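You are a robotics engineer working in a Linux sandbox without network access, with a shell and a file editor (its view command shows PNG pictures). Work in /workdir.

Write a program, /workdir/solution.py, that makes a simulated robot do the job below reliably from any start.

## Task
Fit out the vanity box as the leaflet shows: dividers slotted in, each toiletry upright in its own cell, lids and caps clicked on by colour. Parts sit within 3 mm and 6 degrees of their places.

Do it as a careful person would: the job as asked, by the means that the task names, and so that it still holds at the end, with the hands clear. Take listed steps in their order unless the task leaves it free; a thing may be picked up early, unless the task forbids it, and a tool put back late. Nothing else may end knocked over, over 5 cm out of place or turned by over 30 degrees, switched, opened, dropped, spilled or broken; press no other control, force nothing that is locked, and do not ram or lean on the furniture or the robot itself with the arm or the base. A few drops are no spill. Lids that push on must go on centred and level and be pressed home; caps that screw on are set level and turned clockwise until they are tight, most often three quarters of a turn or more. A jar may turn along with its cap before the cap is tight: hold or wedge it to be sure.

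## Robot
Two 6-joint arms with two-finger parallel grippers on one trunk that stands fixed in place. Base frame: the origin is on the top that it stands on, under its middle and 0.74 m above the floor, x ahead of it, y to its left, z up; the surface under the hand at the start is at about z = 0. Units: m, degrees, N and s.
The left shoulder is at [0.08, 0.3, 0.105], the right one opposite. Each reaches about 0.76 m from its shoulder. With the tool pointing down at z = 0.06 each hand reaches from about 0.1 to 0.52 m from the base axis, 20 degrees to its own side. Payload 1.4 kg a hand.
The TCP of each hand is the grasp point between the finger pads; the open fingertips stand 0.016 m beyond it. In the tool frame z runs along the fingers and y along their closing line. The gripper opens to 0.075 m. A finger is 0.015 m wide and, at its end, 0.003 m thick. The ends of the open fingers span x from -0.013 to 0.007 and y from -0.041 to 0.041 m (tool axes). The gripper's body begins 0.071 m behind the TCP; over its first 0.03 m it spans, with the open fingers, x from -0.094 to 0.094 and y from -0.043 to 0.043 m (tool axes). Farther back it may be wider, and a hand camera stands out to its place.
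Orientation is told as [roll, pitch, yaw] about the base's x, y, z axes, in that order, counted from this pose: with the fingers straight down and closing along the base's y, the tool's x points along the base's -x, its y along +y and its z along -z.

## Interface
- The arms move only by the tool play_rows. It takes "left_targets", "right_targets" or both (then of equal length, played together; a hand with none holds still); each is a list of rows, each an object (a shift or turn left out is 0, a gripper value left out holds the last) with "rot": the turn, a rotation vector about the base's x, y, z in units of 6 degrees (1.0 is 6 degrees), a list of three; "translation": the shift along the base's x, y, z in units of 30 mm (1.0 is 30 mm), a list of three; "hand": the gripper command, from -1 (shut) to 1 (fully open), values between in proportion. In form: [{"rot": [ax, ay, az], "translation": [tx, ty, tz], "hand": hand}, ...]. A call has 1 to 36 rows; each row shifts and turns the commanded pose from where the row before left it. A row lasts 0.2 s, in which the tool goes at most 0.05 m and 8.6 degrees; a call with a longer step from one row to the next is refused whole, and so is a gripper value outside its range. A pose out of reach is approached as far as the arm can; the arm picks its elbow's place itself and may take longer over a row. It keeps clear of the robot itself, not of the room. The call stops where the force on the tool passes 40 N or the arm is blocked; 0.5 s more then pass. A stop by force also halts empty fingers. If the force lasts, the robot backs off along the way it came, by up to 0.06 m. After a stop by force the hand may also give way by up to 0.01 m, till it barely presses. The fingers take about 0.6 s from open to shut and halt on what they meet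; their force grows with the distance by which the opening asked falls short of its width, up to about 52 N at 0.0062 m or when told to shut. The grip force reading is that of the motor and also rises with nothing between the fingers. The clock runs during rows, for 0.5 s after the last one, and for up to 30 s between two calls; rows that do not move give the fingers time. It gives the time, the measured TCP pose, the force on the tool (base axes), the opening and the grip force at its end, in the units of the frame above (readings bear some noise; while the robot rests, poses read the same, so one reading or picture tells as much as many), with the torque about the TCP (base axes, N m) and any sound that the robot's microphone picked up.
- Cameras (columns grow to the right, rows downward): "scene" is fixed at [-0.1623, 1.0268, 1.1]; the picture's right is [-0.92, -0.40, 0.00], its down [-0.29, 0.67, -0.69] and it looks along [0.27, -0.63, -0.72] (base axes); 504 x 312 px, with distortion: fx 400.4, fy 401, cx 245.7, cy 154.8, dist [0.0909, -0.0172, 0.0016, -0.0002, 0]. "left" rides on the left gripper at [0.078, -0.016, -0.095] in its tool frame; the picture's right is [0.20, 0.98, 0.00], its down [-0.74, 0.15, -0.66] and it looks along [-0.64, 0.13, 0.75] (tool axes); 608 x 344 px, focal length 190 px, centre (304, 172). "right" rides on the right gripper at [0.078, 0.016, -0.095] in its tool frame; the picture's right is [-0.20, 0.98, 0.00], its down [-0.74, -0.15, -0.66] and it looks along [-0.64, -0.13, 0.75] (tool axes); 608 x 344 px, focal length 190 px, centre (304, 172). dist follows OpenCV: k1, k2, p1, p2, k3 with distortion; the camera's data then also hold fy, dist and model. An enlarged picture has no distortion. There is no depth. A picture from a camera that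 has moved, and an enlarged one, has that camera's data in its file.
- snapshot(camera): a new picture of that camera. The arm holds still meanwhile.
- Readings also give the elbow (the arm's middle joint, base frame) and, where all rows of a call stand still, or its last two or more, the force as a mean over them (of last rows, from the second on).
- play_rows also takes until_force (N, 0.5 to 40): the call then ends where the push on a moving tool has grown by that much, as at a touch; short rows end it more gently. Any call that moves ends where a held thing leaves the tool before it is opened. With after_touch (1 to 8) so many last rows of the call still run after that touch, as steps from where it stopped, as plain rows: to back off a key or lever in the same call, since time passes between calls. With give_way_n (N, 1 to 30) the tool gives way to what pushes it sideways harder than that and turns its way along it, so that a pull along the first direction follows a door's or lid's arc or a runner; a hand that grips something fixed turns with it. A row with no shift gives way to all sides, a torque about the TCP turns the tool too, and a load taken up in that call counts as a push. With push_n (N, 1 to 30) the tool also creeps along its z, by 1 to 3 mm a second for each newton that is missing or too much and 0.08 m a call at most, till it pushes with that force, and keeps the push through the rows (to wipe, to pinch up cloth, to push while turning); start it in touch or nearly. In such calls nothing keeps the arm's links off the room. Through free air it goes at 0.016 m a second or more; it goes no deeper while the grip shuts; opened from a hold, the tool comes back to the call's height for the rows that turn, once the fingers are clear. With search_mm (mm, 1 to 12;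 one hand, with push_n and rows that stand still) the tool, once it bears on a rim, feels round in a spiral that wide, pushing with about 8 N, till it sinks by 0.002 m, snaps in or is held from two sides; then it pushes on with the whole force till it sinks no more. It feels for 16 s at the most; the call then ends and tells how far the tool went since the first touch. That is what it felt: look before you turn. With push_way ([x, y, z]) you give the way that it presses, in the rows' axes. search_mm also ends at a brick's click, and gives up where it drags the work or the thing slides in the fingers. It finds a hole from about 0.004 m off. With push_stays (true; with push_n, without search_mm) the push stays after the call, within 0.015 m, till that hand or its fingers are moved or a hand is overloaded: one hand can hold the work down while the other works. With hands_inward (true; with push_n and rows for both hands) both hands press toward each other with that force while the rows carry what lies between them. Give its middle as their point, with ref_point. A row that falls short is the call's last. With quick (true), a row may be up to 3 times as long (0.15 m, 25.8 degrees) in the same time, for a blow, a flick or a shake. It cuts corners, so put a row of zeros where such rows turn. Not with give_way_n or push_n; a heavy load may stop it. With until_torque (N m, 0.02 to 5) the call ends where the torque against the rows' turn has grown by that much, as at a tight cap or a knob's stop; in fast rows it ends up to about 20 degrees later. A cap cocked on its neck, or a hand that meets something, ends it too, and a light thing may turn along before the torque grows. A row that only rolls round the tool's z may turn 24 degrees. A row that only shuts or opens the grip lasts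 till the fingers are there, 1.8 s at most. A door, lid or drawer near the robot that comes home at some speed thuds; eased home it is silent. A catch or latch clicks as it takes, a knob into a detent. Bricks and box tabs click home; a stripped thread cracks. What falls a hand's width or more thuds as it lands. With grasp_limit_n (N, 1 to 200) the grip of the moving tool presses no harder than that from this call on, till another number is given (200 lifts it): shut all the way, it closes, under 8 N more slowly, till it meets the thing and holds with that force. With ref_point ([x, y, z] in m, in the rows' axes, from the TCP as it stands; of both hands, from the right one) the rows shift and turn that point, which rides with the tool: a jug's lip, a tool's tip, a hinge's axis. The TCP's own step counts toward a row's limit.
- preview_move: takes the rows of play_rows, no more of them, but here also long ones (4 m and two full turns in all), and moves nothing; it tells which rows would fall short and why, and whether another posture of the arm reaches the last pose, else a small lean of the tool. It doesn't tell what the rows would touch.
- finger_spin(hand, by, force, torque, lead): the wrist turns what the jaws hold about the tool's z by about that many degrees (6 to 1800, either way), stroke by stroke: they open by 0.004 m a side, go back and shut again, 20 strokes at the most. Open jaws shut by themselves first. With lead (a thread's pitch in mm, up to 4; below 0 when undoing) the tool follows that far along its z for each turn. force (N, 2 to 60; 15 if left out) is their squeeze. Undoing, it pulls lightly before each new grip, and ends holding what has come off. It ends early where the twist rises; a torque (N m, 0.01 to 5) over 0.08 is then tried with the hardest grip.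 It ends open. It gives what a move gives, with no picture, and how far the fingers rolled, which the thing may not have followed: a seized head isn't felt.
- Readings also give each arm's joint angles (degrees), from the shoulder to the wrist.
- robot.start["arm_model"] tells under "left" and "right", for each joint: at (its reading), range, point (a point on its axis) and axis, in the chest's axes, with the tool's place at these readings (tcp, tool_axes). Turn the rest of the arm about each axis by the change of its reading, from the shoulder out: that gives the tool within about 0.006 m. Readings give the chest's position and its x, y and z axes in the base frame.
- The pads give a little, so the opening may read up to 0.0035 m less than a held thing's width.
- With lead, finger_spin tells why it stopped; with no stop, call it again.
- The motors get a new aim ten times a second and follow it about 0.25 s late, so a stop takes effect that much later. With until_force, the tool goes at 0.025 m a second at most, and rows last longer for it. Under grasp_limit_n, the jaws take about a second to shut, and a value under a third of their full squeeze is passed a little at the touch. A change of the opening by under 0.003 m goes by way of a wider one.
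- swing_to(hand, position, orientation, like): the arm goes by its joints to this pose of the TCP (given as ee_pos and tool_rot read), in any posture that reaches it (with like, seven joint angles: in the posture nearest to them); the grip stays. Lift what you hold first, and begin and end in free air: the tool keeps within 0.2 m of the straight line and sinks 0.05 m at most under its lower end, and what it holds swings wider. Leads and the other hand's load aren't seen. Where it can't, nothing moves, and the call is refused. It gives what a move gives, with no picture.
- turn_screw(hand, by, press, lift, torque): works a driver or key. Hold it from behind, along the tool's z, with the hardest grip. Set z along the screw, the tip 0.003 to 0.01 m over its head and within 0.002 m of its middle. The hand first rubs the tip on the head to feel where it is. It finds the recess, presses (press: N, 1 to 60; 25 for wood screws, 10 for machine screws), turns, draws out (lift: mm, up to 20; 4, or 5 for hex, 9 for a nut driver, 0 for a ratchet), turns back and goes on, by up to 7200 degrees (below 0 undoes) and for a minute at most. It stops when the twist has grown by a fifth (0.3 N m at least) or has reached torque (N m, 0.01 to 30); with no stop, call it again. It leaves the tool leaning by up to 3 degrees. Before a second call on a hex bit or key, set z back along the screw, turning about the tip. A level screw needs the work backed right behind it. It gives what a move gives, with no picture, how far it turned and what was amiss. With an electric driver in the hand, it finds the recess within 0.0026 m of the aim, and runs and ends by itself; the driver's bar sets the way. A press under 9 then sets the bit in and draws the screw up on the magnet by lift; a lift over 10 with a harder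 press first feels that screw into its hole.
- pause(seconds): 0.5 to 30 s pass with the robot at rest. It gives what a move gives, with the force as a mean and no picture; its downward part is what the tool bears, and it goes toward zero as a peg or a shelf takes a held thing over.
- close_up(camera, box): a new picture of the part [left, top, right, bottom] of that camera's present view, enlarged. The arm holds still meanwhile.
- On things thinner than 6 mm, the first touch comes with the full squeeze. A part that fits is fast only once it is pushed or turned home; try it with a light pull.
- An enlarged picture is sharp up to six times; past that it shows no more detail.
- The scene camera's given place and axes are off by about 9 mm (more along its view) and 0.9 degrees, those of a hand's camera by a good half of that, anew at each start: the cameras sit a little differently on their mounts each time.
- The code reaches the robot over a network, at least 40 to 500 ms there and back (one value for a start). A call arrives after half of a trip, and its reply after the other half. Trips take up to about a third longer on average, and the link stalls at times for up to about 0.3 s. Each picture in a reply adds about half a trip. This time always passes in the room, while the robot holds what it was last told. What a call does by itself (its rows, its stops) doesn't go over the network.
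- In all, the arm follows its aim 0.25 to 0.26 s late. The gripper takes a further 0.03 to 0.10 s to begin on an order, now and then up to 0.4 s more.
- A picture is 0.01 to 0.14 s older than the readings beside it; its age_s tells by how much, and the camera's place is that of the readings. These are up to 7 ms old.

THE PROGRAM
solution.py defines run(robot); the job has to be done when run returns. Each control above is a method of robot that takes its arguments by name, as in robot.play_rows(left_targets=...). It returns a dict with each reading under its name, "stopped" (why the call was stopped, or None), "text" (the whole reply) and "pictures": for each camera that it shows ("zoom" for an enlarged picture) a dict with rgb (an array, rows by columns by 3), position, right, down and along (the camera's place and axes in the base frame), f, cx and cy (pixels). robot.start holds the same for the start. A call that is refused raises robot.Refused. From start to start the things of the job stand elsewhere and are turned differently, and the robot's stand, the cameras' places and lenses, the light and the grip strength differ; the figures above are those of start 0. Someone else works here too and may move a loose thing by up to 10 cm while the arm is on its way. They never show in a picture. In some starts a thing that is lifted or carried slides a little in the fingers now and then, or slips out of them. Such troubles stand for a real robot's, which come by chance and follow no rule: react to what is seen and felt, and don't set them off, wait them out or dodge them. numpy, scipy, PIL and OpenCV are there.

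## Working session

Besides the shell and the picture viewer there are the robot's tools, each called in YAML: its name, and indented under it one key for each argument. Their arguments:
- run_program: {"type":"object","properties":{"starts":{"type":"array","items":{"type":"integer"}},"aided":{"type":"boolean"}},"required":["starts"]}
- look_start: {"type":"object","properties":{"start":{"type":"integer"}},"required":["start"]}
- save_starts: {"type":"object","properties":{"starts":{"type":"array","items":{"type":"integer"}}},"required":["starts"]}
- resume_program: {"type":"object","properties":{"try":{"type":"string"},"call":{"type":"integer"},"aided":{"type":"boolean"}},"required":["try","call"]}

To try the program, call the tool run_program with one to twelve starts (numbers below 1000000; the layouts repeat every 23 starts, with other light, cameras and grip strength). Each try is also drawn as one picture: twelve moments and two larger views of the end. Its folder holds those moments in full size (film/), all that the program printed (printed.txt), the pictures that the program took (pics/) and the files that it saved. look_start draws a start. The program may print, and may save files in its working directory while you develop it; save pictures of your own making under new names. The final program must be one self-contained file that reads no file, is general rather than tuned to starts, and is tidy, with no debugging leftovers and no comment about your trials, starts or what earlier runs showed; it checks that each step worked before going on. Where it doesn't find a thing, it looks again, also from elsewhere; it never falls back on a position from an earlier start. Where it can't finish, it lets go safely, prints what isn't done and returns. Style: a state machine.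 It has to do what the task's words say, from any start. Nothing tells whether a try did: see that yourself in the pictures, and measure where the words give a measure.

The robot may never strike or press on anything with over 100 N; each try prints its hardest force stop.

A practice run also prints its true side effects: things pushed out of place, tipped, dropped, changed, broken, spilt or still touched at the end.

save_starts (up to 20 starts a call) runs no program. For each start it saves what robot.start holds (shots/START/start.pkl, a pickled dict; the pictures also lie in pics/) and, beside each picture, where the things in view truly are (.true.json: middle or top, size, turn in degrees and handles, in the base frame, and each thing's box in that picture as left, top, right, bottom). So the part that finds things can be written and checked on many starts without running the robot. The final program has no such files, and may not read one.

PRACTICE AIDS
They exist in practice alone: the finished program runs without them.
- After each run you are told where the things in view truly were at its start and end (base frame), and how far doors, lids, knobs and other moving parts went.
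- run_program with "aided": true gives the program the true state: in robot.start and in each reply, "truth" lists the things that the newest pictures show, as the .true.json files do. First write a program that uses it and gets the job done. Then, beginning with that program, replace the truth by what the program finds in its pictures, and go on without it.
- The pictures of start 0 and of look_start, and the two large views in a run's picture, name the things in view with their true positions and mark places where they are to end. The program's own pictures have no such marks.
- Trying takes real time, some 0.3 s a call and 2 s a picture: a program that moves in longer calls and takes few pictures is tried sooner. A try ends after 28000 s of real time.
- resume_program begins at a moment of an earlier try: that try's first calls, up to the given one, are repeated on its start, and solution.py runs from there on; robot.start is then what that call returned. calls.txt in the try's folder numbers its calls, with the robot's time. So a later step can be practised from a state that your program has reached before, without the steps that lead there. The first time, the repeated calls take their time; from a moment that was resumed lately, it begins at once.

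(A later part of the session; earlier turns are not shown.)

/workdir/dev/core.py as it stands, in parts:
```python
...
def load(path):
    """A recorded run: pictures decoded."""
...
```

run_program:
  starts: [54,55,56,57,58,59,60,61]
  aided: true

```text
start 54: the program ran to its end; ended at 1546 s after 1039 calls; force stops 0; side effects: none; picture: runs/026_start54/film.png
truly, at the start (base frame, m): vanity box middle [0.377, 0.012, 0.023], turned -87.0 degrees; long divider middle [0.209, 0.346, 0.025], turned -89.0 degrees; short divider middle [0.309, 0.348, 0.025], turned -89.0 degrees; long divider middle [0.259, 0.347, 0.025], turned -89.0 degrees; short divider middle [0.359, 0.349, 0.025], turned -89.0 degrees; rose water bottle middle [0.12, 0.413, 0.021], turned -88.0 degrees; hair oil bottle middle [0.354, 0.155, 0.038], turned -10.0 degrees; talc tin middle [0.14, 0.063, 0.051], turned -89.0 degrees; cotton bud tub middle [0.464, -0.206, 0.048], turned -54.0 degrees; sandal soap carton middle [0.446, -0.452, 0.033], turned -160.0 degrees; henna carton middle [0.298, -0.322, 0.046], turned -87.0 degrees; cold cream pot middle [0.523, -0.288, 0.032], turned -88.0 degrees; balm pot middle [0.093, -0.019, 0.028], turned 175.0 degrees; face clay pot middle [0.39, -0.151, 0.036], turned 169.0 degrees; rose water cap middle [0.299, -0.424, 0.01], turned -64.0 degrees; hair oil cap middle [0.32, -0.262, 0.018], turned -69.0 degrees
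truly, at the end (base frame, m): vanity box middle [0.377, 0.012, 0.023], turned -87.0 degrees; long divider middle [0.219, 0.346, 0.029], turned -89.0 degrees; short divider middle [0.375, 0.043, 0.027], turned -177.0 degrees; long divider middle [0.349, 0.011, 0.027], turned 93.0 degrees; short divider middle [0.379, -0.019, 0.027], turned -177.0 degrees; rose water bottle middle [0.43, 0.078, 0.052], turned 134.0 degrees; hair oil bottle middle [0.434, 0.015, 0.057], turned 173.0 degrees; talc tin middle [0.437, -0.047, 0.061], turned -110.0 degrees; cotton bud tub middle [0.375, 0.076, 0.05], turned -11.0 degrees; sandal soap carton middle [0.377, 0.013, 0.043], turned -86.0 degrees; henna carton middle [0.38, -0.051, 0.048], turned -87.0 degrees; cold cream pot middle [0.318, 0.072, 0.038], turned -45.0 degrees; balm pot middle [0.319, 0.008, 0.038], turned -56.0 degrees; face clay pot middle [0.323, -0.054, 0.038], turned 22.0 degrees; rose water cap middle [0.43, 0.078, 0.092], turned -44.0 degrees; hair oil cap middle [0.434, 0.015, 0.102], turned 58.0 degrees
slot_in, long divider: it sticks in its slots
grasp, long divider: the grip is amiss
Not done: long divider
calls 1039 pics 250 real 2467 cpu 211 MB 414

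start 55: the program ran to its end; ended at 1296 s after 964 calls; force stops 0; side effects: none; picture: runs/026_start55/film.png
truly, at the start (base frame, m): vanity box middle [0.287, 0.043, 0.023], turned -92.0 degrees; long divider middle [0.187, 0.346, 0.025], turned -97.0 degrees; short divider middle [0.286, 0.334, 0.025], turned -97.0 degrees; long divider middle [0.237, 0.34, 0.025], turned -97.0 degrees; short divider middle [0.336, 0.329, 0.025], turned -97.0 degrees; rose water bottle middle [0.501, 0.516, 0.021], turned 170.0 degrees; hair oil bottle middle [0.377, 0.334, 0.055], turned 173.0 degrees; talc tin middle [0.373, 0.215, 0.059], turned 120.0 degrees; cotton bud tub middle [0.459, 0.084, 0.04], turned 88.0 degrees; sandal soap carton middle [0.418, -0.143, 0.041], turned -165.0 degrees; henna carton middle [0.577, -0.289, 0.022], turned -94.0 degrees; cold cream pot middle [0.452, -0.354, 0.036], turned -14.0 degrees; balm pot middle [0.482, -0.429, 0.028], turned -75.0 degrees; face clay pot middle [0.33, -0.432, 0.028], turned -40.0 degrees; rose water cap middle [0.289, -0.336, 0.018], turned -166.0 degrees; hair oil cap middle [0.298, -0.265, 0.018], turned -90.0 degrees
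truly, at the end (base frame, m): vanity box middle [0.287, 0.043, 0.023], turned -92.0 degrees; long divider middle [0.315, 0.042, 0.027], turned 88.0 degrees; short divider middle [0.288, 0.075, 0.027], turned 177.0 degrees; long divider middle [0.258, 0.044, 0.027], turned 88.0 degrees; short divider middle [0.286, 0.012, 0.027], turned 177.0 degrees; rose water bottle middle [0.347, 0.103, 0.052], turned 149.0 degrees; hair oil bottle middle [0.343, 0.041, 0.057], turned 147.0 degrees; talc tin middle [0.341, -0.022, 0.061], turned 72.0 degrees; cotton bud tub middle [0.288, 0.106, 0.05], turned -141.0 degrees; sandal soap carton middle [0.286, 0.044, 0.043], turned 88.0 degrees; henna carton middle [0.286, -0.018, 0.048], turned -98.0 degrees; cold cream pot middle [0.232, 0.108, 0.038], turned 180.0 degrees; balm pot middle [0.229, 0.045, 0.038], turned -9.0 degrees; face clay pot middle [0.226, -0.018, 0.038], turned 18.0 degrees; rose water cap middle [0.347, 0.103, 0.092], turned -168.0 degrees; hair oil cap middle [0.343, 0.041, 0.102], turned 158.0 degrees
The vanity box is fitted out.
calls 964 pics 233 real 2103 cpu 167 MB 406

start 56: the program ran to its end; ended at 1665 s after 1076 calls; force stops 0; side effects: none; picture: runs/026_start56/film.png
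truly, at the start (base frame, m): vanity box middle [0.323, 0.181, 0.023], turned 27.0 degrees; long divider middle [0.208, 0.479, 0.025], turned -86.0 degrees; short divider middle [0.308, 0.485, 0.025], turned -86.0 degrees; long divider middle [0.258, 0.482, 0.025], turned -86.0 degrees; short divider middle [0.358, 0.488, 0.025], turned -86.0 degrees; rose water bottle middle [0.404, 0.521, 0.05], turned -105.0 degrees; hair oil bottle middle [0.333, 0.705, 0.021], turned 3.0 degrees; talc tin middle [0.418, 0.382, 0.059], turned -127.0 degrees; cotton bud tub middle [0.243, 0.012, 0.022], turned -159.0 degrees; sandal soap carton middle [0.36, -0.183, 0.041], turned -161.0 degrees; henna carton middle [0.641, -0.14, 0.038], turned 131.0 degrees; cold cream pot middle [0.304, -0.371, 0.028], turned 69.0 degrees; balm pot middle [0.371, -0.278, 0.036], turned -28.0 degrees; face clay pot middle [0.093, -0.103, 0.028], turned -68.0 degrees; rose water cap middle [0.285, -0.24, 0.018], turned -107.0 degrees; hair oil cap middle [0.298, -0.165, 0.018], turned -90.0 degrees
truly, at the end (base frame, m): vanity box middle [0.323, 0.181, 0.023], turned 27.0 degrees; long divider middle [0.309, 0.207, 0.027], turned -153.0 degrees; short divider middle [0.294, 0.167, 0.027], turned 117.0 degrees; long divider middle [0.336, 0.156, 0.027], turned -153.0 degrees; short divider middle [0.351, 0.196, 0.027], turned 117.0 degrees; rose water bottle middle [0.241, 0.204, 0.052], turned -34.0 degrees; hair oil bottle middle [0.297, 0.232, 0.057], turned -119.0 degrees; talc tin middle [0.352, 0.261, 0.061], turned -144.0 degrees; cotton bud tub middle [0.267, 0.153, 0.05], turned 101.0 degrees; sandal soap carton middle [0.322, 0.181, 0.043], turned -153.0 degrees; henna carton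 middle [0.378, 0.211, 0.048], turned -152.0 degrees; cold cream pot middle [0.293, 0.103, 0.038], turned 116.0 degrees; balm pot middle [0.348, 0.131, 0.038], turned 64.0 degrees; face clay pot middle [0.404, 0.16, 0.038], turned -7.0 degrees; rose water cap middle [0.241, 0.204, 0.092], turned -106.0 degrees; hair oil cap middle [0.297, 0.232, 0.102], turned -52.0 degrees
approach, balm lid: no clear way
The vanity box is fitted out.
calls 1076 pics 251 real 2684 cpu 220 MB 422

start 57: the program ran to its end; ended at 1685 s after 1058 calls; force stops 0; side effects: none; picture: runs/026_start57/film.png
truly, at the start (base frame, m): vanity box middle [0.366, 0.055, 0.023], turned 178.0 degrees; long divider middle [0.203, 0.35, 0.025], turned -93.0 degrees; short divider middle [0.303, 0.345, 0.025], turned -93.0 degrees; long divider middle [0.253, 0.348, 0.025], turned -93.0 degrees; short divider middle [0.353, 0.343, 0.025], turned -93.0 degrees; rose water bottle middle [0.394, 0.47, 0.05], turned -74.0 degrees; hair oil bottle middle [0.395, 0.304, 0.055], turned -104.0 degrees; talc tin middle [0.324, 0.178, 0.051], turned -21.0 degrees; cotton bud tub middle [0.429, -0.108, 0.04], turned -30.0 degrees; sandal soap carton middle [0.522, -0.267, 0.038], turned 145.0 degrees; henna carton middle [0.356, -0.453, 0.038], turned 65.0 degrees; cold cream pot middle [0.361, -0.314, 0.036], turned -5.0 degrees; balm pot middle [0.108, 0.029, 0.028], turned -132.0 degrees; rose water cap middle [0.283, -0.33, 0.018], turned 160.0 degrees; hair oil cap middle [0.278, -0.264, 0.018], turned 152.0 degrees; cold cream lid middle [0.097, -0.151, 0.007], turned -14.0 degrees
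truly, at the end (base frame, m): vanity box middle [0.366, 0.055, 0.023], turned 178.0 degrees; long divider middle [0.364, 0.026, 0.027], turned 178.0 degrees; short divider middle [0.397, 0.053, 0.027], turned 88.0 degrees; long divider middle [0.367, 0.083, 0.027], turned 178.0 degrees; short divider middle [0.334, 0.056, 0.027], turned 88.0 degrees; rose water bottle middle [0.426, -0.006, 0.052], turned -151.0 degrees; hair oil bottle middle [0.362, -0.002, 0.057], turned 70.0 degrees; talc tin middle [0.3, 0.0, 0.061], turned 43.0 degrees; cotton bud tub middle [0.429, 0.053, 0.05], turned 4.0 degrees; sandal soap carton middle [0.365, 0.056, 0.043], turned 177.0 degrees; henna carton middle [0.302, 0.057, 0.048], turned 178.0 degrees; cold cream pot middle [0.431, 0.109, 0.038], turned -18.0 degrees; balm pot middle [0.368, 0.112, 0.038], turned -30.0 degrees; face clay pot middle [0.305, 0.115, 0.038], turned -84.0 degrees; rose water cap middle [0.426, -0.006, 0.092], turned 118.0 degrees; hair oil cap middle [0.362, -0.002, 0.102], turned -164.0 degrees
approach, cold cream lid: no clear way
put_on, balm lid: it does not go over its neck
The vanity box is fitted out.
calls 1058 pics 256 real 2745 cpu 174 MB 386

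start 58: the program ran to its end; ended at 1441 s after 1041 calls; force stops 0; side effects: none; picture: runs/026_start58/film.png
truly, at the start (base frame, m): vanity box middle [0.362, 0.118, 0.023], turned -162.0 degrees; long divider middle [0.195, 0.436, 0.025], turned -87.0 degrees; short divider middle [0.295, 0.441, 0.025], turned -87.0 degrees; long divider middle [0.245, 0.438, 0.025], turned -87.0 degrees; short divider middle [0.345, 0.443, 0.025], turned -87.0 degrees; rose water bottle middle [0.382, 0.571, 0.05], turned 103.0 degrees; hair oil bottle middle [0.467, 0.506, 0.055], turned -62.0 degrees; talc tin middle [0.254, 0.25, 0.022], turned -12.0 degrees; cotton bud tub middle [0.166, 0.046, 0.04], turned 163.0 degrees; sandal soap carton middle [0.491, -0.181, 0.041], turned 171.0 degrees; henna carton middle [0.533, -0.303, 0.042], turned -51.0 degrees; cold cream pot middle [0.309, -0.057, 0.036], turned -25.0 degrees; balm pot middle [0.543, -0.394, 0.028], turned 51.0 degrees; face clay pot middle [0.425, -0.256, 0.036], turned -70.0 degrees; rose water cap middle [0.326, -0.356, 0.01], turned 76.0 degrees; hair oil cap middle [0.279, -0.155, 0.018], turned -27.0 degrees
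truly, at the end (base frame, m): vanity box middle [0.362, 0.118, 0.023], turned -162.0 degrees; long divider middle [0.371, 0.091, 0.027], turned -163.0 degrees; short divider middle [0.392, 0.127, 0.027], turned 108.0 degrees; long divider middle [0.354, 0.145, 0.027], turned -162.0 degrees; short divider middle [0.332, 0.108, 0.027], turned 108.0 degrees; rose water bottle middle [0.44, 0.083, 0.052], turned 29.0 degrees; hair oil bottle middle [0.38, 0.064, 0.057], turned -117.0 degrees; talc tin middle [0.321, 0.044, 0.061], turned 82.0 degrees; cotton bud tub middle [0.423, 0.138, 0.05], turned 50.0 degrees; sandal soap carton middle [0.362, 0.118, 0.043], turned -162.0 degrees; henna carton middle [0.302, 0.098, 0.048], turned 15.0 degrees; cold cream pot middle [0.405, 0.192, 0.038], turned 105.0 degrees; balm pot middle [0.345, 0.173, 0.038], turned 16.0 degrees; face clay pot middle [0.285, 0.154, 0.038], turned 11.0 degrees; rose water cap middle [0.44, 0.083, 0.092], turned 91.0 degrees; hair oil cap middle [0.38, 0.064, 0.102], turned 37.0 degrees
The vanity box is fitted out.
calls 1041 pics 244 real 2434 cpu 232 MB 399

start 59: the program ran to its end; ended at 1347 s after 1012 calls; force stops 0; side effects: none; picture: runs/026_start59/film.png
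truly, at the start (base frame, m): vanity box middle [0.337, -0.043, 0.023], turned -88.0 degrees; long divider middle [0.213, 0.235, 0.025], turned -90.0 degrees; short divider middle [0.313, 0.235, 0.025], turned -90.0 degrees; long divider middle [0.263, 0.235, 0.025], turned -90.0 degrees; short divider middle [0.363, 0.235, 0.025], turned -90.0 degrees; rose water bottle middle [0.629, 0.281, 0.042], turned 177.0 degrees; hair oil bottle middle [0.471, 0.429, 0.047], turned -21.0 degrees; talc tin middle [0.561, 0.241, 0.051], turned 14.0 degrees; cotton bud tub middle [0.28, -0.19, 0.041], turned -168.0 degrees; sandal soap carton middle [0.431, -0.357, 0.041], turned -179.0 degrees; henna carton middle [0.61, -0.311, 0.038], turned 40.0 degrees; cold cream pot middle [0.272, -0.579, 0.028], turned 161.0 degrees; balm pot middle [0.112, 0.001, 0.028], turned -26.0 degrees; face clay pot middle [0.648, -0.423, 0.028], turned -99.0 degrees; rose water cap middle [0.287, -0.463, 0.018], turned -39.0 degrees; hair oil cap middle [0.308, -0.339, 0.018], turned 129.0 degrees
truly, at the end (base frame, m): vanity box middle [0.337, -0.043, 0.023], turned -88.0 degrees; long divider middle [0.365, -0.042, 0.027], turned -88.0 degrees; long divider middle [0.308, -0.044, 0.027], turned -89.0 degrees; short divider middle [0.337, -0.075, 0.027], turned 2.0 degrees; hair oil bottle middle [0.394, -0.041, 0.057], turned -97.0 degrees; talc tin middle [0.396, -0.105, 0.061], turned -46.0 degrees; cotton bud tub middle [0.335, 0.02, 0.05], turned 144.0 degrees; sandal soap carton middle [0.336, -0.045, 0.043], turned -89.0 degrees; henna carton middle [0.339, -0.108, 0.048], turned 91.0 degrees; cold cream pot middle [0.278, 0.017, 0.038], turned -91.0 degrees; balm pot middle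 [0.279, -0.045, 0.038], turned 71.0 degrees; face clay pot middle [0.282, -0.107, 0.038], turned -80.0 degrees; rose water cap middle [0.392, 0.021, 0.092], turned 68.0 degrees; hair oil cap middle [0.394, -0.041, 0.102], turned 155.0 degrees; cold cream lid middle [0.278, 0.017, 0.064], turned -13.0 degrees; balm lid middle [0.162, -0.316, 0.011], turned 87.0 degrees
grasp, cotton bud tub: the fingers do not get round it
grasp, face clay pot: the fingers do not get round it
approach, balm lid: there is no room for the hand
grasp, balm lid: the fingers do not get round it
approach, balm lid: there is no room for the hand
approach, balm lid: there is no room for the hand
approach, balm lid: there is no room for the hand
approach, balm lid: there is no room for the hand
approach, balm lid: there is no room for the hand
approach, face clay lid: the robot would not get there
approach, face clay lid: the robot did not get there
approach, face clay lid: the robot would not get there
finish, the table: the robot would not get there
finish, the table: the robot would not get there
finish, the table: the robot would not get there
finish, the table: the robot would not get there
finish, the table: the robot would not get there
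finish, the table: the robot would not get there
finish, the table: the robot would not get there
finish, the table: the robot would not get there
Not done: balm lid, face clay lid
calls 1012 pics 224 real 2142 cpu 167 MB 412

start 60: the program ran to its end; ended at 1397 s after 971 calls; force stops 0; side effects: none; picture: runs/026_start60/film.png
truly, at the start (base frame, m): vanity box middle [0.347, -0.164, 0.023], turned 175.0 degrees; long divider middle [0.201, 0.147, 0.025], turned -91.0 degrees; short divider middle [0.301, 0.145, 0.025], turned -91.0 degrees; long divider middle [0.251, 0.146, 0.025], turned -91.0 degrees; short divider middle [0.351, 0.144, 0.025], turned -91.0 degrees; rose water bottle middle [0.644, 0.18, 0.042], turned -97.0 degrees; hair oil bottle middle [0.326, -0.022, 0.047], turned 89.0 degrees; talc tin middle [0.161, -0.096, 0.051], turned -105.0 degrees; cotton bud tub middle [0.461, -0.345, 0.048], turned 32.0 degrees; sandal soap carton middle [0.488, -0.585, 0.041], turned 24.0 degrees; henna carton middle [0.558, -0.385, 0.038], turned -60.0 degrees; cold cream pot middle [0.412, -0.62, 0.032], turned 87.0 degrees; balm pot middle [0.148, -0.268, 0.028], turned 105.0 degrees; face clay pot middle [0.225, -0.538, 0.036], turned -129.0 degrees; rose water cap middle [0.366, -0.694, 0.01], turned 166.0 degrees; hair oil cap middle [0.335, -0.483, 0.018], turned 95.0 degrees
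truly, at the end (base frame, m): vanity box middle [0.347, -0.164, 0.023], turned 175.0 degrees; long divider middle [0.345, -0.193, 0.027], turned 175.0 degrees; short divider middle [0.379, -0.167, 0.027], turned -95.0 degrees; long divider middle [0.35, -0.136, 0.027], turned 175.0 degrees; short divider middle [0.316, -0.162, 0.027], turned -95.0 degrees; rose water bottle middle [0.405, -0.227, 0.052], turned 25.0 degrees; hair oil bottle middle [0.343, -0.221, 0.057], turned 70.0 degrees; talc tin middle [0.279, -0.215, 0.061], turned -149.0 degrees; cotton bud tub middle [0.41, -0.169, 0.05], turned 61.0 degrees; sandal soap carton middle [0.347, -0.164, 0.043], turned 175.0 degrees; henna carton middle [0.283, -0.159, 0.048], turned -5.0 degrees; cold cream pot middle [0.414, -0.113, 0.038], turned 85.0 degrees; balm pot middle [0.351, -0.108, 0.038], turned -114.0 degrees; face clay pot middle [0.288, -0.102, 0.038], turned 44.0 degrees; rose water cap middle [0.405, -0.227, 0.092], turned -139.0 degrees; hair oil cap middle [0.343, -0.221, 0.102], turned 24.0 degrees
The vanity box is fitted out.
calls 971 pics 240 real 2261 cpu 186 MB 412

start 61: the program ran to its end; ended at 1337 s after 980 calls; force stops 0; side effects: none; picture: runs/026_start61/film.png
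truly, at the start (base frame, m): vanity box middle [0.312, -0.202, 0.023], turned -166.0 degrees; long divider middle [0.156, 0.094, 0.025], turned -86.0 degrees; short divider middle [0.256, 0.1, 0.025], turned -86.0 degrees; long divider middle [0.206, 0.097, 0.025], turned -86.0 degrees; short divider middle [0.306, 0.103, 0.025], turned -86.0 degrees; rose water bottle middle [0.429, 0.169, 0.05], turned 47.0 degrees; hair oil bottle middle [0.039, 0.104, 0.021], turned -93.0 degrees; talc tin middle [0.273, -0.031, 0.059], turned -147.0 degrees; cotton bud tub middle [0.508, -0.486, 0.022], turned -97.0 degrees; sandal soap carton middle [0.262, -0.731, 0.033], turned -96.0 degrees; henna carton middle [0.328, -0.58, 0.046], turned -84.0 degrees; cold cream pot middle [0.037, -0.479, 0.028], turned -126.0 degrees; balm pot middle [0.475, -0.597, 0.031], turned 172.0 degrees; face clay pot middle [0.341, -0.398, 0.036], turned -163.0 degrees; rose water cap middle [0.269, -0.599, 0.018], turned -168.0 degrees; hair oil cap middle [0.306, -0.46, 0.018], turned -47.0 degrees
truly, at the end (base frame, m): vanity box middle [0.312, -0.202, 0.023], turned -166.0 degrees; long divider middle [0.319, -0.229, 0.027], turned -166.0 degrees; short divider middle [0.343, -0.194, 0.027], turned -76.0 degrees; long divider middle [0.306, -0.174, 0.027], turned -166.0 degrees; short divider middle [0.282, -0.209, 0.027], turned -76.0 degrees; rose water bottle middle [0.387, -0.242, 0.052], turned -35.0 degrees; hair oil bottle middle [0.326, -0.256, 0.057], turned 89.0 degrees; talc tin middle [0.265, -0.272, 0.061], turned 145.0 degrees; cotton bud tub middle [0.374, -0.188, 0.05], turned -178.0 degrees; sandal soap carton middle [0.312, -0.201, 0.043], turned -167.0 degrees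; henna carton middle [0.251, -0.215, 0.048], turned 13.0 degrees; cold cream pot middle [0.359, -0.131, 0.038], turned 61.0 degrees; balm pot middle [0.299, -0.147, 0.038], turned 146.0 degrees; face clay pot middle [0.237, -0.161, 0.038], turned -11.0 degrees; rose water cap middle [0.387, -0.242, 0.092], turned -20.0 degrees; hair oil cap middle [0.326, -0.256, 0.102], turned -20.0 degrees
grasp, cotton bud tub: the fingers do not get round it
The vanity box is fitted out.
calls 980 pics 243 real 2198 cpu 188 MB 393
```

```bash
cd /workdir && grep -v drift runs/026_start54/say.txt | sed -n 20,120p | cut -c1-220
```

```text
[89] == choose t=176
[89] == approach t=176
[89] long divider left final [4.8 1.2 1.4] lean 8 [-2.  0. 32.]
[94] recognise ['0.89/470/0.08/t1']
[94] off plan [-1.6 -0.8  1.2  0.3  1.2  0.1]
[94] == grasp t=216
[98] grasp miss [ 0.3 -0.1  0.5 -0.1  0.   0.1] opening 23
[99] width -0.8
[101] == carry t=224
[103] == slot_in t=232
[106] register 0.83/2970 [ 1.3 -0.9 -0.8  0.1  0.   0.3]
[107] register 0.81/3050 [-1.   2.5  2.9 -0.2  0.1 -0.5]
[107] held ['0.88/1714'] [ 1.3 -0.  -1.1  0.3 -0.1 -0.1]
[110] line up 41 [ 0.1  0.1  0.5 -0.4 -0.1 -0.2]
[111] register 0.85/2785 [-1.   0.1 -0.4 -0.1 -0.1 -0.1]
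[112] register 0.83/2888 [ 0.4  2.   3.2  0.   0.2 -0.4]
[112] held ['0.89/1598'] [-0.  -0.1  0.1  0.  -0.   0. ]
[118] line up 38 [-0.1 -0.5  1.   0.2 -1.8 -0.1]
[122] line up 34 [ 0.6 -0.9  1.2 -0.3 -2.2  0.1]
[126] register 0.77/2709 [-0.1  2.   3.3  0.   0.2 -0.4]
[126] held ['0.90/892'] [-4.4  0.1 -0.8 -0.4 -8.3  0.1]
[126] lowered 24 [36.7  9.7] [-0.   0.5 21.8  0.2 -0.2  0.2]
[126] TROUBLE it sticks in its slots
[126] == recover t=252
[129] == resume t=256
[129] == replan t=256
[129] == carry t=256
[133] == set_down t=268
[134] held ['0.93/491'] [-0.2 -0.1  0.3 -0.  -2.2  0.3]
[138] set down -4 [ 0.5 -0.7 10.5 -0.1 -0.1 -0.1]
[141] == choose t=277
[141] == approach t=277
[141] long divider left final [8.5 1.2 1.6] lean 25 [-5.  0. 31.]
[144] recognise ['0.33/748/0.04/t0']
[144] == seek t=280
[155] found long divider [0.81 0.77 0.69 0.66 0.6 ]
[155] == choose t=302
[155] == approach t=302
[155] == seek t=302
[168] found long divider [0.69 0.65 0.6  0.54 0.49]
[168] == choose t=326
[168] == approach t=326
[168] == seek t=326
[179] found long divider [0.74 0.61 0.6  0.54 0.54]
[179] == choose t=348
[179] == approach t=348
[179] long divider left final [8.3 1.2 1.6] lean 25 [-5.  0. 31.]
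[182] recognise ['0.45/898/0.06/t0']
[182] off plan [3.8 0.  0.3 0.  0.8 1.3]
[182] == grasp t=358
[186] grasp miss [-0.3  0.3 -0.2 -0.   0.1  0.2] opening 23
[187] width -5.0
[187] TROUBLE the grip is amiss
[187] == recover t=365
[190] == resume t=368
[190] == choose t=368
[190] == approach t=368
[190] long divider left final [8.8 2.2 1.6] lean 8 [-47.   0.  32.]
[194] recognise ['0.35/872/-0.02/t1']
[194] == seek t=380
[207] found long divider [0.81 0.66 0.63 0.6  0.59]
[207] == choose t=402
[207] == approach t=402
[207] == seek t=402
[220] found long divider [0.7  0.67 0.64 0.63 0.6 ]
[220] == choose t=424
[220] == approach t=424
[220] == seek t=424
[231] found long divider [0.8  0.7  0.6  0.4  0.39]
[231] == choose t=450
[231] == approach t=450
[231] long divider left final [4.7 1.4 1.2] lean 8 [-2.  0. 32.]
[236] recognise ['0.91/710/-0.00/t2']
[236] off plan [-0.6  0.2  1.2 -0.  -0.3  0.1]
[236] == grasp t=461
[240] grasp miss [-0.  -0.5 -1.5 -0.3  0.1  0. ] opening 23
[241] width -0.8
[243] == carry t=470
[245] == slot_in t=478
[248] register 0.78/3484 [-0.3  0.6 -0.   0.  -0.2  0. ]
[249] register 0.85/1951 [ 0.2  0.3  2.5  0.2  0.2 -0.2]
[249] held ['0.85/1965'] [ 1.1 -0.  -1.5  0.1 -0.4 -0.1]
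[254] line up 41 [-0.4 -0.   0.1  0.1 -0.4  0.1]
[255] register 0.75/3315 [ 0.4 -0.5  0.1  0.1  0.1 -0.1]
[256] register 0.86/1734 [-0.2 -0.1  1.5  0.2 -0.1 -0. ]
[256] held ['0.92/2021'] [-0.2  0.1 -0.1 -0.1 -0.  -0.1]
[262] line up 38 [-1.7  0.6 -1.   0.3 -0.8 -0.2]
[264] line up 34 [-0.  -0.7  0.6  0.  -1.2 -0. ]
[266] register 0.88/2181 [-0.2  1.1  2.9  0.1  0.1 -0.1]
[266] held ['0.87/1191'] [-1.  -0.4 -0.7 -0.6 -0.1  0.3]
[266] lowered 24 [25.7 24.3] [ 0.9  0.9 24.2 -0.1 -0.3 -0.1]
[269] register 0.89/2136 [-0.2  1.2  2.7  0.1  0.1 -0.1]
[269] held ['0.83/1103'] [ 0.3 -0.1 -0.  -0.   0.  -0.1]
[269] lowered 12 [10.9 10.9] [ 0.3  0.4 10.1  0.2 -0.   0.1]
[273] register 0.86/2113 [-0.3  0.9  2.   0.1 -0.  -0. ]
[273] held ['0.84/991'] [-0.8  0.3 -1.4 -0.7 -0.2 -0. ]
[273] lowered -2 [ 0.6 -0. ] [-0.2  0.7 -2.   0.2  0.2  0.1]
[273] == release t=503
[277] == check t=507
[279] register 0.76/3138 [-0.6 -0.5 -0.1 -0.1 -0.1 -0.1]
[281] register 0.87/2414 [ 0.6  1.2  2.6  0.1  0.1 -0. ]
```

```bash
cd /workdir && grep -v drift runs/026_start59/say.txt | awk '/balm lid/{f=1} f' | tail -n 150 | cut -c1-220 | grep -v "== resume\|== recover"
```

```text
[923] off plan [ 0.7  0.4  4.4  1.9 -1.1  0.3]
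[923] == grasp t=1290
[927] TROUBLE the fingers do not get round it
[932] == choose t=1302
[932] == approach t=1302
[932] balm lid right final [20.6 16.   1.8] lean -25 [ 5.  0. 19.]
[932] TROUBLE there is no room for the hand
[935] preview right (row 4: the arm would meet the robot's body; short by 0.003 m and 1.0 degrees; no clear po 7
[936] preview right (row 4: the arm would meet the robot's body; short by 0.003 m and 1.0 degrees; no clear po 7
[937] == choose t=1306
[937] == approach t=1306
[937] balm lid right final [24.5 19.6  1.8] lean -35 [ 6.  0. 18.]
[937] TROUBLE there is no room for the hand
[939] preview right (row 3: the arm would meet the robot's body; short by 0.004 m and 1.0 degrees; no clear po 6
[940] preview right (row 3: the arm would meet the robot's body; short by 0.004 m and 1.0 degrees; no clear po 6
[941] == choose t=1309
[941] == approach t=1309
[941] balm lid right final [28.3 23.6  1.8] lean -25 [ 5.  0. 19.]
[941] TROUBLE there is no room for the hand
[943] SHORT  row 1 (row 1: the arm would meet the robot's body; short by 0.006 m and 1.0 degrees)
[943] == choose t=1312
[943] == approach t=1312
[943] balm lid right final [32.1 26.6  1.8] lean -35 [ 6.  0. 18.]
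[943] TROUBLE there is no room for the hand
[945] preview right (row 2: the arm would meet the robot's body; short by 0.004 m and 2.0 degrees; no clear po 6
[946] preview right (row 2: the arm would meet the robot's body; short by 0.004 m and 2.0 degrees; no clear po 6
[947] preview right (row 2: the arm would meet the robot's body; short by 0.004 m and 2.0 degrees; no clear po 6
[947] == choose t=1314
[947] == approach t=1314
[947] balm lid right final [35.5 29.9  1.8] lean -45 [ 8.  0. 18.]
[947] TROUBLE there is no room for the hand
[949] preview right (row 2: the arm would meet the robot's body; short by 0.004 m and 2.0 degrees; no clear po 6
[950] preview right (row 2: the arm would meet the robot's body; short by 0.004 m and 2.0 degrees; no clear po 6
[951] preview right (row 2: the arm would meet the robot's body; short by 0.004 m and 2.0 degrees; no clear po 6
[951] == choose t=1317
[951] == approach t=1317
[951] face clay lid right final [5.4 1.6 1.8] lean 0 [ 0.  0. 17.]
[952] preview right (row 2: the arm would meet the robot's body; short by 0.005 m and 2.0 degrees; another pos 21
[953] preview right (row 2: the arm would meet the robot's body; short by 0.005 m and 2.0 degrees; another pos 35
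[954] preview right (row 2: the arm would meet the robot's body; short by 0.005 m and 2.0 degrees; another pos 29
[955] preview right (row 2: the arm would meet the robot's body; short by 0.005 m and 2.0 degrees; another pos 26
[955] TROUBLE the robot would not get there
[957] preview right (row 2: the arm would meet the robot's body; short by 0.004 m and 2.0 degrees; no clear po 6
[958] preview right (row 2: the arm would meet the robot's body; short by 0.004 m and 2.0 degrees; no clear po 6
[959] preview right (row 2: the arm would meet the robot's body; short by 0.004 m and 2.0 degrees; no clear po 6
[959] == choose t=1322
[959] == approach t=1322
[959] face clay lid right final [6.4 2.7 1.8] lean 0 [ 0.  0. 17.]
[960] preview right (row 2: the arm would meet the robot's body; short by 0.007 m and 3.0 degrees; another pos 37
[961] preview right (row 2: the arm would meet the robot's body; short by 0.005 m and 2.0 degrees; another pos 33
[963] SHORT  row 2 (row 2: the arm would meet the robot's body; short by 0.004 m and 2.0 degrees)
[963] TROUBLE the robot did not get there
[965] preview right (row 2: the arm would meet the robot's body; short by 0.003 m and 2.0 degrees; no clear po 6
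[966] preview right (row 2: the arm would meet the robot's body; short by 0.003 m and 2.0 degrees; no clear po 6
[967] preview right (row 2: the arm would meet the robot's body; short by 0.003 m and 2.0 degrees; no clear po 6
[967] == choose t=1327
[967] == approach t=1327
[967] face clay lid right final [8.4 4.5 1.8] lean -8 [ 2.  0. 18.]
[968] preview right (row 1: the arm would meet the robot's body; short by 0.003 m and 1.0 degrees; another pos 33
[969] preview right (row 1: the arm would meet the robot's body; short by 0.003 m and 1.0 degrees; another pos 31
[970] preview right (row 1: the arm would meet the robot's body; short by 0.003 m and 1.0 degrees; another pos 37
[971] preview right (row 1: the arm would meet the robot's body; short by 0.003 m and 1.0 degrees; another pos 37
[971] TROUBLE the robot would not get there
[973] preview right (row 2: the arm would meet the robot's body; short by 0.003 m and 2.0 degrees; no clear po 6
[974] preview right (row 2: the arm would meet the robot's body; short by 0.003 m and 2.0 degrees; no clear po 6
[975] preview right (row 2: the arm would meet the robot's body; short by 0.003 m and 2.0 degrees; no clear po 6
[975] == choose t=1331
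[975] == finish t=1331
[976] preview right (row 1: the arm would meet the robot's body; short by 0.003 m and 1.0 degrees; another pos 20
[977] preview right (row 1: the arm would meet the robot's body; short by 0.003 m and 1.0 degrees; another pos 36
[978] preview right (row 1: the arm would meet the robot's body; short by 0.003 m and 1.0 degrees; another pos 35
[979] preview right (row 1: the arm would meet the robot's body; short by 0.003 m and 1.0 degrees; another pos 35
[979] TROUBLE the robot would not get there
[979] == finish t=1331
[980] preview right (row 1: the arm would meet the robot's body; short by 0.003 m and 1.0 degrees; another pos 20
[981] preview right (row 1: the arm would meet the robot's body; short by 0.003 m and 1.0 degrees; another pos 37
[982] preview right (row 1: the arm would meet the robot's body; short by 0.003 m and 1.0 degrees; another pos 22
[983] preview right (row 1: the arm would meet the robot's body; short by 0.007 m and 3.0 degrees; another pos 37
[983] TROUBLE the robot would not get there
[983] == finish t=1331
[984] preview right (row 1: the arm would meet the robot's body; short by 0.003 m and 1.0 degrees; another pos 20
[985] preview right (row 1: the arm would meet the robot's body; short by 0.003 m and 1.0 degrees; another pos 37
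[986] preview right (row 1: the arm would meet the robot's body; short by 0.003 m and 1.0 degrees; another pos 31
[987] preview right (row 1: the arm would meet the robot's body; short by 0.003 m and 1.0 degrees; another pos 37
[987] TROUBLE the robot would not get there
[987] == finish t=1331
[988] preview right (row 1: the arm would meet the robot's body; short by 0.003 m and 1.0 degrees; another pos 20
[989] preview right (row 1: the arm would meet the robot's body; short by 0.003 m and 1.0 degrees; another pos 27
[990] preview right (row 1: the arm would meet the robot's body; short by 0.003 m and 1.0 degrees; another pos 28
[991] preview right (row 1: the arm would meet the robot's body; short by 0.003 m and 1.0 degrees; another pos 35
[991] TROUBLE the robot would not get there
[991] == finish t=1331
[992] preview right (row 1: the arm would meet the robot's body; short by 0.003 m and 1.0 degrees; another pos 20
[993] preview right (row 1: the arm would meet the robot's body; short by 0.003 m and 1.0 degrees; another pos 37
[994] preview right (row 1: the arm would meet the robot's body; short by 0.003 m and 1.0 degrees; another pos 22
[995] preview right (row 1: the arm would meet the robot's body; short by 0.003 m and 1.0 degrees; another pos 37
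[995] TROUBLE the robot would not get there
[995] == finish t=1331
[996] preview right (row 1: the arm would meet the robot's body; short by 0.003 m and 1.0 degrees; another pos 20
[997] preview right (row 1: the arm would meet the robot's body; short by 0.003 m and 1.0 degrees; another pos 37
[998] preview right (row 1: the arm would meet the robot's body; short by 0.003 m and 1.0 degrees; another pos 28
[999] preview right (row 1: the arm would meet the robot's body; short by 0.003 m and 1.0 degrees; another pos 24
[999] TROUBLE the robot would not get there
[999] == finish t=1331
[1000] preview right (row 1: the arm would meet the robot's body; short by 0.003 m and 1.0 degrees; another pos 20
[1001] preview right (row 1: the arm would meet the robot's body; short by 0.003 m and 1.0 degrees; another pos 26
[1002] preview right (row 1: the arm would meet the robot's body; short by 0.003 m and 1.0 degrees; another pos 29
[1003] preview right (row 1: the arm would meet the robot's body; short by 0.003 m and 1.0 degrees; another pos 21
[1003] TROUBLE the robot would not get there
[1003] == finish t=1331
[1004] preview right (row 1: the arm would meet the robot's body; short by 0.003 m and 1.0 degrees; another pos 20
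[1005] preview right (row 1: the arm would meet the robot's body; short by 0.003 m and 1.0 degrees; another pos 26
[1006] preview right (row 1: the arm would meet the robot's body; short by 0.003 m and 1.0 degrees; another pos 31
[1007] preview right (row 1: the arm would meet the robot's body; short by 0.003 m and 1.0 degrees; another pos 24
[1007] TROUBLE the robot would not get there
[1007] == give_up t=1331
[1012] preview right (row 3: the arm would meet the robot's body; short by 0.003 m and 2.0 degrees; no clear po 6
[1012] == report t=1347
```

```bash
cd /workdir && awk '/^\[90[5-9]\]|^\[9[1-3][0-9]\]/' runs/026_start59/say.txt | cut -c1-220; cd dev; python - <<'E'
from rp import *
D=load('026_start59')
for i in range(915,945):
    name,k,r,_=D['log'][i]
    if name in('play_rows',):
        print(i+1,name,len(list(k.values())[0]),np.round(r['right_ee_pos'],4),r['right_tool_rot'],r['right_joint angles'],r['right_ft_force'],r['stopped'])
    else: print(i+1,name,r['text'][:200] if name=='preview_move' else '')
E
cat v2.py r1.py
```

```text
[906] register 0.81/2385 [ 0.1  0.4  0.2  0.  -0.1  0. ]
[908] register 0.85/2408 [ 1.   1.  -3.5 -0.5 -0.2  0.2]
[909] inspect ['0.68/1681']
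[909] check True [-0.3 -0.7  0.8 -0.   0.2  0. ] TRUE [ 1.   0.1 -1.8]
[909] == choose t=1255
[909] == approach t=1255
[909] == seek t=1255
[920] found balm lid [1.44 1.29 1.29 1.27 1.1 ]
[920] == choose t=1282
[920] == approach t=1282
[920] balm lid right final [13.4  8.8  1.8] lean -25 [ 5.  0. 19.]
[920] TROUBLE there is no room for the hand
[920] == recover t=1282
[920] == resume t=1282
[920] == choose t=1282
[920] == approach t=1282
[920] balm lid right final [16.9 11.6  1.8] lean -45 [ 8.  0. 17.]
[923] recognise ['0.99/840/0.53/t11', '0.58/890/0.69/t23', '0.52/978/0.76/t166', '0.99/835/0.64/t10', '0.51/980/0.69/t168', '0.19/672/0.41/t71', '0.97/850/0.57/t0', '0.99/848/0.55/t0', '0.44/1178/0.73/t180', '0.98/848/0.
[923] off plan [ 0.7  0.4  4.4  1.9 -1.1  0.3]
[923] == grasp t=1290
[927] TROUBLE the fingers do not get round it
[927] == recover t=1296
[932] == resume t=1302
[932] == choose t=1302
[932] == approach t=1302
[932] balm lid right final [20.6 16.   1.8] lean -25 [ 5.  0. 19.]
[932] TROUBLE there is no room for the hand
[932] == recover t=1302
[935] preview right (row 4: the arm would meet the robot's body; short by 0.003 m and 1.0 degrees; no clear po 7
[936] preview right (row 4: the arm would meet the robot's body; short by 0.003 m and 1.0 degrees; no clear po 7
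[937] == resume t=1306
[937] == choose t=1306
[937] == approach t=1306
[937] balm lid right final [24.5 19.6  1.8] lean -35 [ 6.  0. 18.]
[937] TROUBLE there is no room for the hand
[937] == recover t=1306
[939] preview right (row 3: the arm would meet the robot's body; short by 0.004 m and 1.0 degrees; no clear po 6
916 play_rows 19 [ 0.234 -0.237  0.212] [16.6, -14.6, -47.6] [11.7, -29.4, 0.0, 106.9, 80.8, 93.6, 56.5] [0.5, -1.7, -1.8] None
917 snapshot 
918 preview_move every row is in reach
919 play_rows 11 [ 0.139 -0.217  0.17 ] [13.1, -15.0, 5.1] [29.0, -42.4, 0.0, 121.0, 82.5, 84.0, 23.2] [0.6, 2.9, 1.9] None
920 snapshot 
921 preview_move every row is in reach
922 play_rows 16 [ 0.145 -0.33   0.064] [7.5, 36.4, -56.0] [-47.0, 4.2, 0.0, 132.6, 78.3, 77.3, 7.4] [-0.4, 1.7, 0.7] None
923 close_up 
924 play_rows 1 [ 0.145 -0.33   0.064] [7.4, 36.5, -56.1] [-47.1, 4.3, 0.0, 132.7, 78.2, 77.3, 7.4] [0.1, 1.4, 1.8] None
925 preview_move every row is in reach
926 play_rows 9 [ 0.151 -0.327  0.028] [9.1, 37.6, -55.0] [-46.1, 11.5, 0.0, 135.6, 69.1, 75.6, 7.3] [-2.5, -1.3, 10.6] None
927 play_rows 2 [ 0.151 -0.327  0.028] [9.0, 38.0, -55.1] [-46.1, 11.9, 0.0, 135.4, 69.1, 75.6, 7.3] [-3.9, -2.3, 20.7] None
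928 play_rows 1 [ 0.151 -0.327  0.028] [8.9, 38.1, -55.1] [-46.1, 12.0, 0.0, 135.4, 69.2, 75.6, 7.3] [-2.2, -1.7, 18.7] None
929 play_rows 1 [ 0.151 -0.327  0.028] [8.8, 38.1, -55.2] [-46.0, 11.9, 0.0, 135.3, 69.4, 75.6, 7.4] [-1.2, -0.2, 11.9] None
930 play_rows 1 [ 0.151 -0.327  0.028] [8.8, 38.1, -55.2] [-46.0, 11.9, 0.0, 135.3, 69.4, 75.6, 7.4] [-2.1, 0.2, 13.5] None
931 preview_move every row is in reach
932 play_rows 8 [ 0.147 -0.329  0.065] [10.0, 37.8, -54.1] [-47.3, 5.8, 0.0, 132.0, 78.9, 75.9, 5.5] [1.5, 1.2, -2.2] None
933 play_rows 1 [ 0.148 -0.33   0.065] [10.0, 37.8, -54.1] [-47.3, 5.8, 0.0, 132.0, 78.9, 75.9, 5.5] [1.5, 1.8, -2.5] None
934 play_rows 1 [ 0.148 -0.33   0.065] [10.0, 37.8, -54.1] [-47.3, 5.8, 0.0, 131.9, 78.9, 75.9, 5.5] [0.1, 0.8, -1.6] None
935 preview_move right hand would fall short: row 4 (row 4: the arm would meet the robot's body; short by 0.003 m and 1.0 degrees; no clear posture reaches the last pose from here; it does with the tool turned by [-7.
936 preview_move right hand would fall short: row 4 (row 4: the arm would meet the robot's body; short by 0.003 m and 1.0 degrees; no clear posture reaches the last pose from here; it does with the tool turned by [-7.
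937 play_rows 2 [ 0.146 -0.331  0.075] [10.0, 37.7, -54.1] [-47.9, 4.5, 0.0, 130.7, 81.5, 76.2, 5.1] [1.8, -0.2, -2.7] None
938 play_rows 1 [ 0.146 -0.331  0.075] [10.0, 37.7, -54.1] [-47.9, 4.5, 0.0, 130.7, 81.5, 76.2, 5.1] [0.7, 0.9, -2.3] None
939 preview_move right hand would fall short: row 3 (row 3: the arm would meet the robot's body; short by 0.004 m and 1.0 degrees; no clear posture reaches the last pose from here; it does with the tool turned by [-28
940 preview_move right hand would fall short: row 3 (row 3: the arm would meet the robot's body; short by 0.004 m and 1.0 degrees; no clear posture reaches the last pose from here; it does with the tool turned by [-28
941 play_rows 2 [ 0.144 -0.331  0.084] [10.0, 37.8, -54.1] [-48.4, 3.3, 0.0, 129.6, 83.9, 76.5, 4.6] [0.7, 1.0, -2.2] None
942 play_rows 1 [ 0.144 -0.332  0.084] [10.0, 37.8, -54.1] [-48.4, 3.3, 0.0, 129.6, 83.9, 76.5, 4.6] [1.3, 1.3, -3.3] None
943 play_rows 2 [ 0.145 -0.332  0.088] [10.1, 37.3, -54.1] [-48.4, 2.6, 0.0, 129.1, 84.7, 76.5, 4.7] [1.0, 1.2, -3.1] None
944 play_rows 1 [ 0.145 -0.332  0.088] [10.1, 37.3, -54.1] [-48.4, 2.6, 0.0, 129.1, 84.7, 76.5, 4.6] [1.5, 0.4, -2.3] None
945 preview_move right hand would fall short: row 2, 3 (row 2: the arm would meet the robot's body; short by 0.004 m and 2.0 degrees; no clear posture reaches the last pose from here; it does with the tool turned by [
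from rp import *
D=load(sys.argv[1]);off=D.get('offset',0)
sheet([np.uint8(255*(list(D['log'][int(c)-1-off][2]['pictures'].values())[0]['rgb']/255)**.75) for c in sys.argv[2:]],540,306,2)
from rp import *
# r1.py RUN/CALL[:k,k] ... : fits of states that move a part
ims=[]
for a in sys.argv[1:]:
    run,a=a.split('/');c,*ks=a.replace(':',',').split(',');job,state=start(run,int(c));step(state)
    F=[f for f in FITS if not f.marks]
    ims+=[show(F[k],v,12,3) for k in (map(int,ks) if ks else range(len(F))) for v in F[k].views]
sheet(ims,420,330)
```

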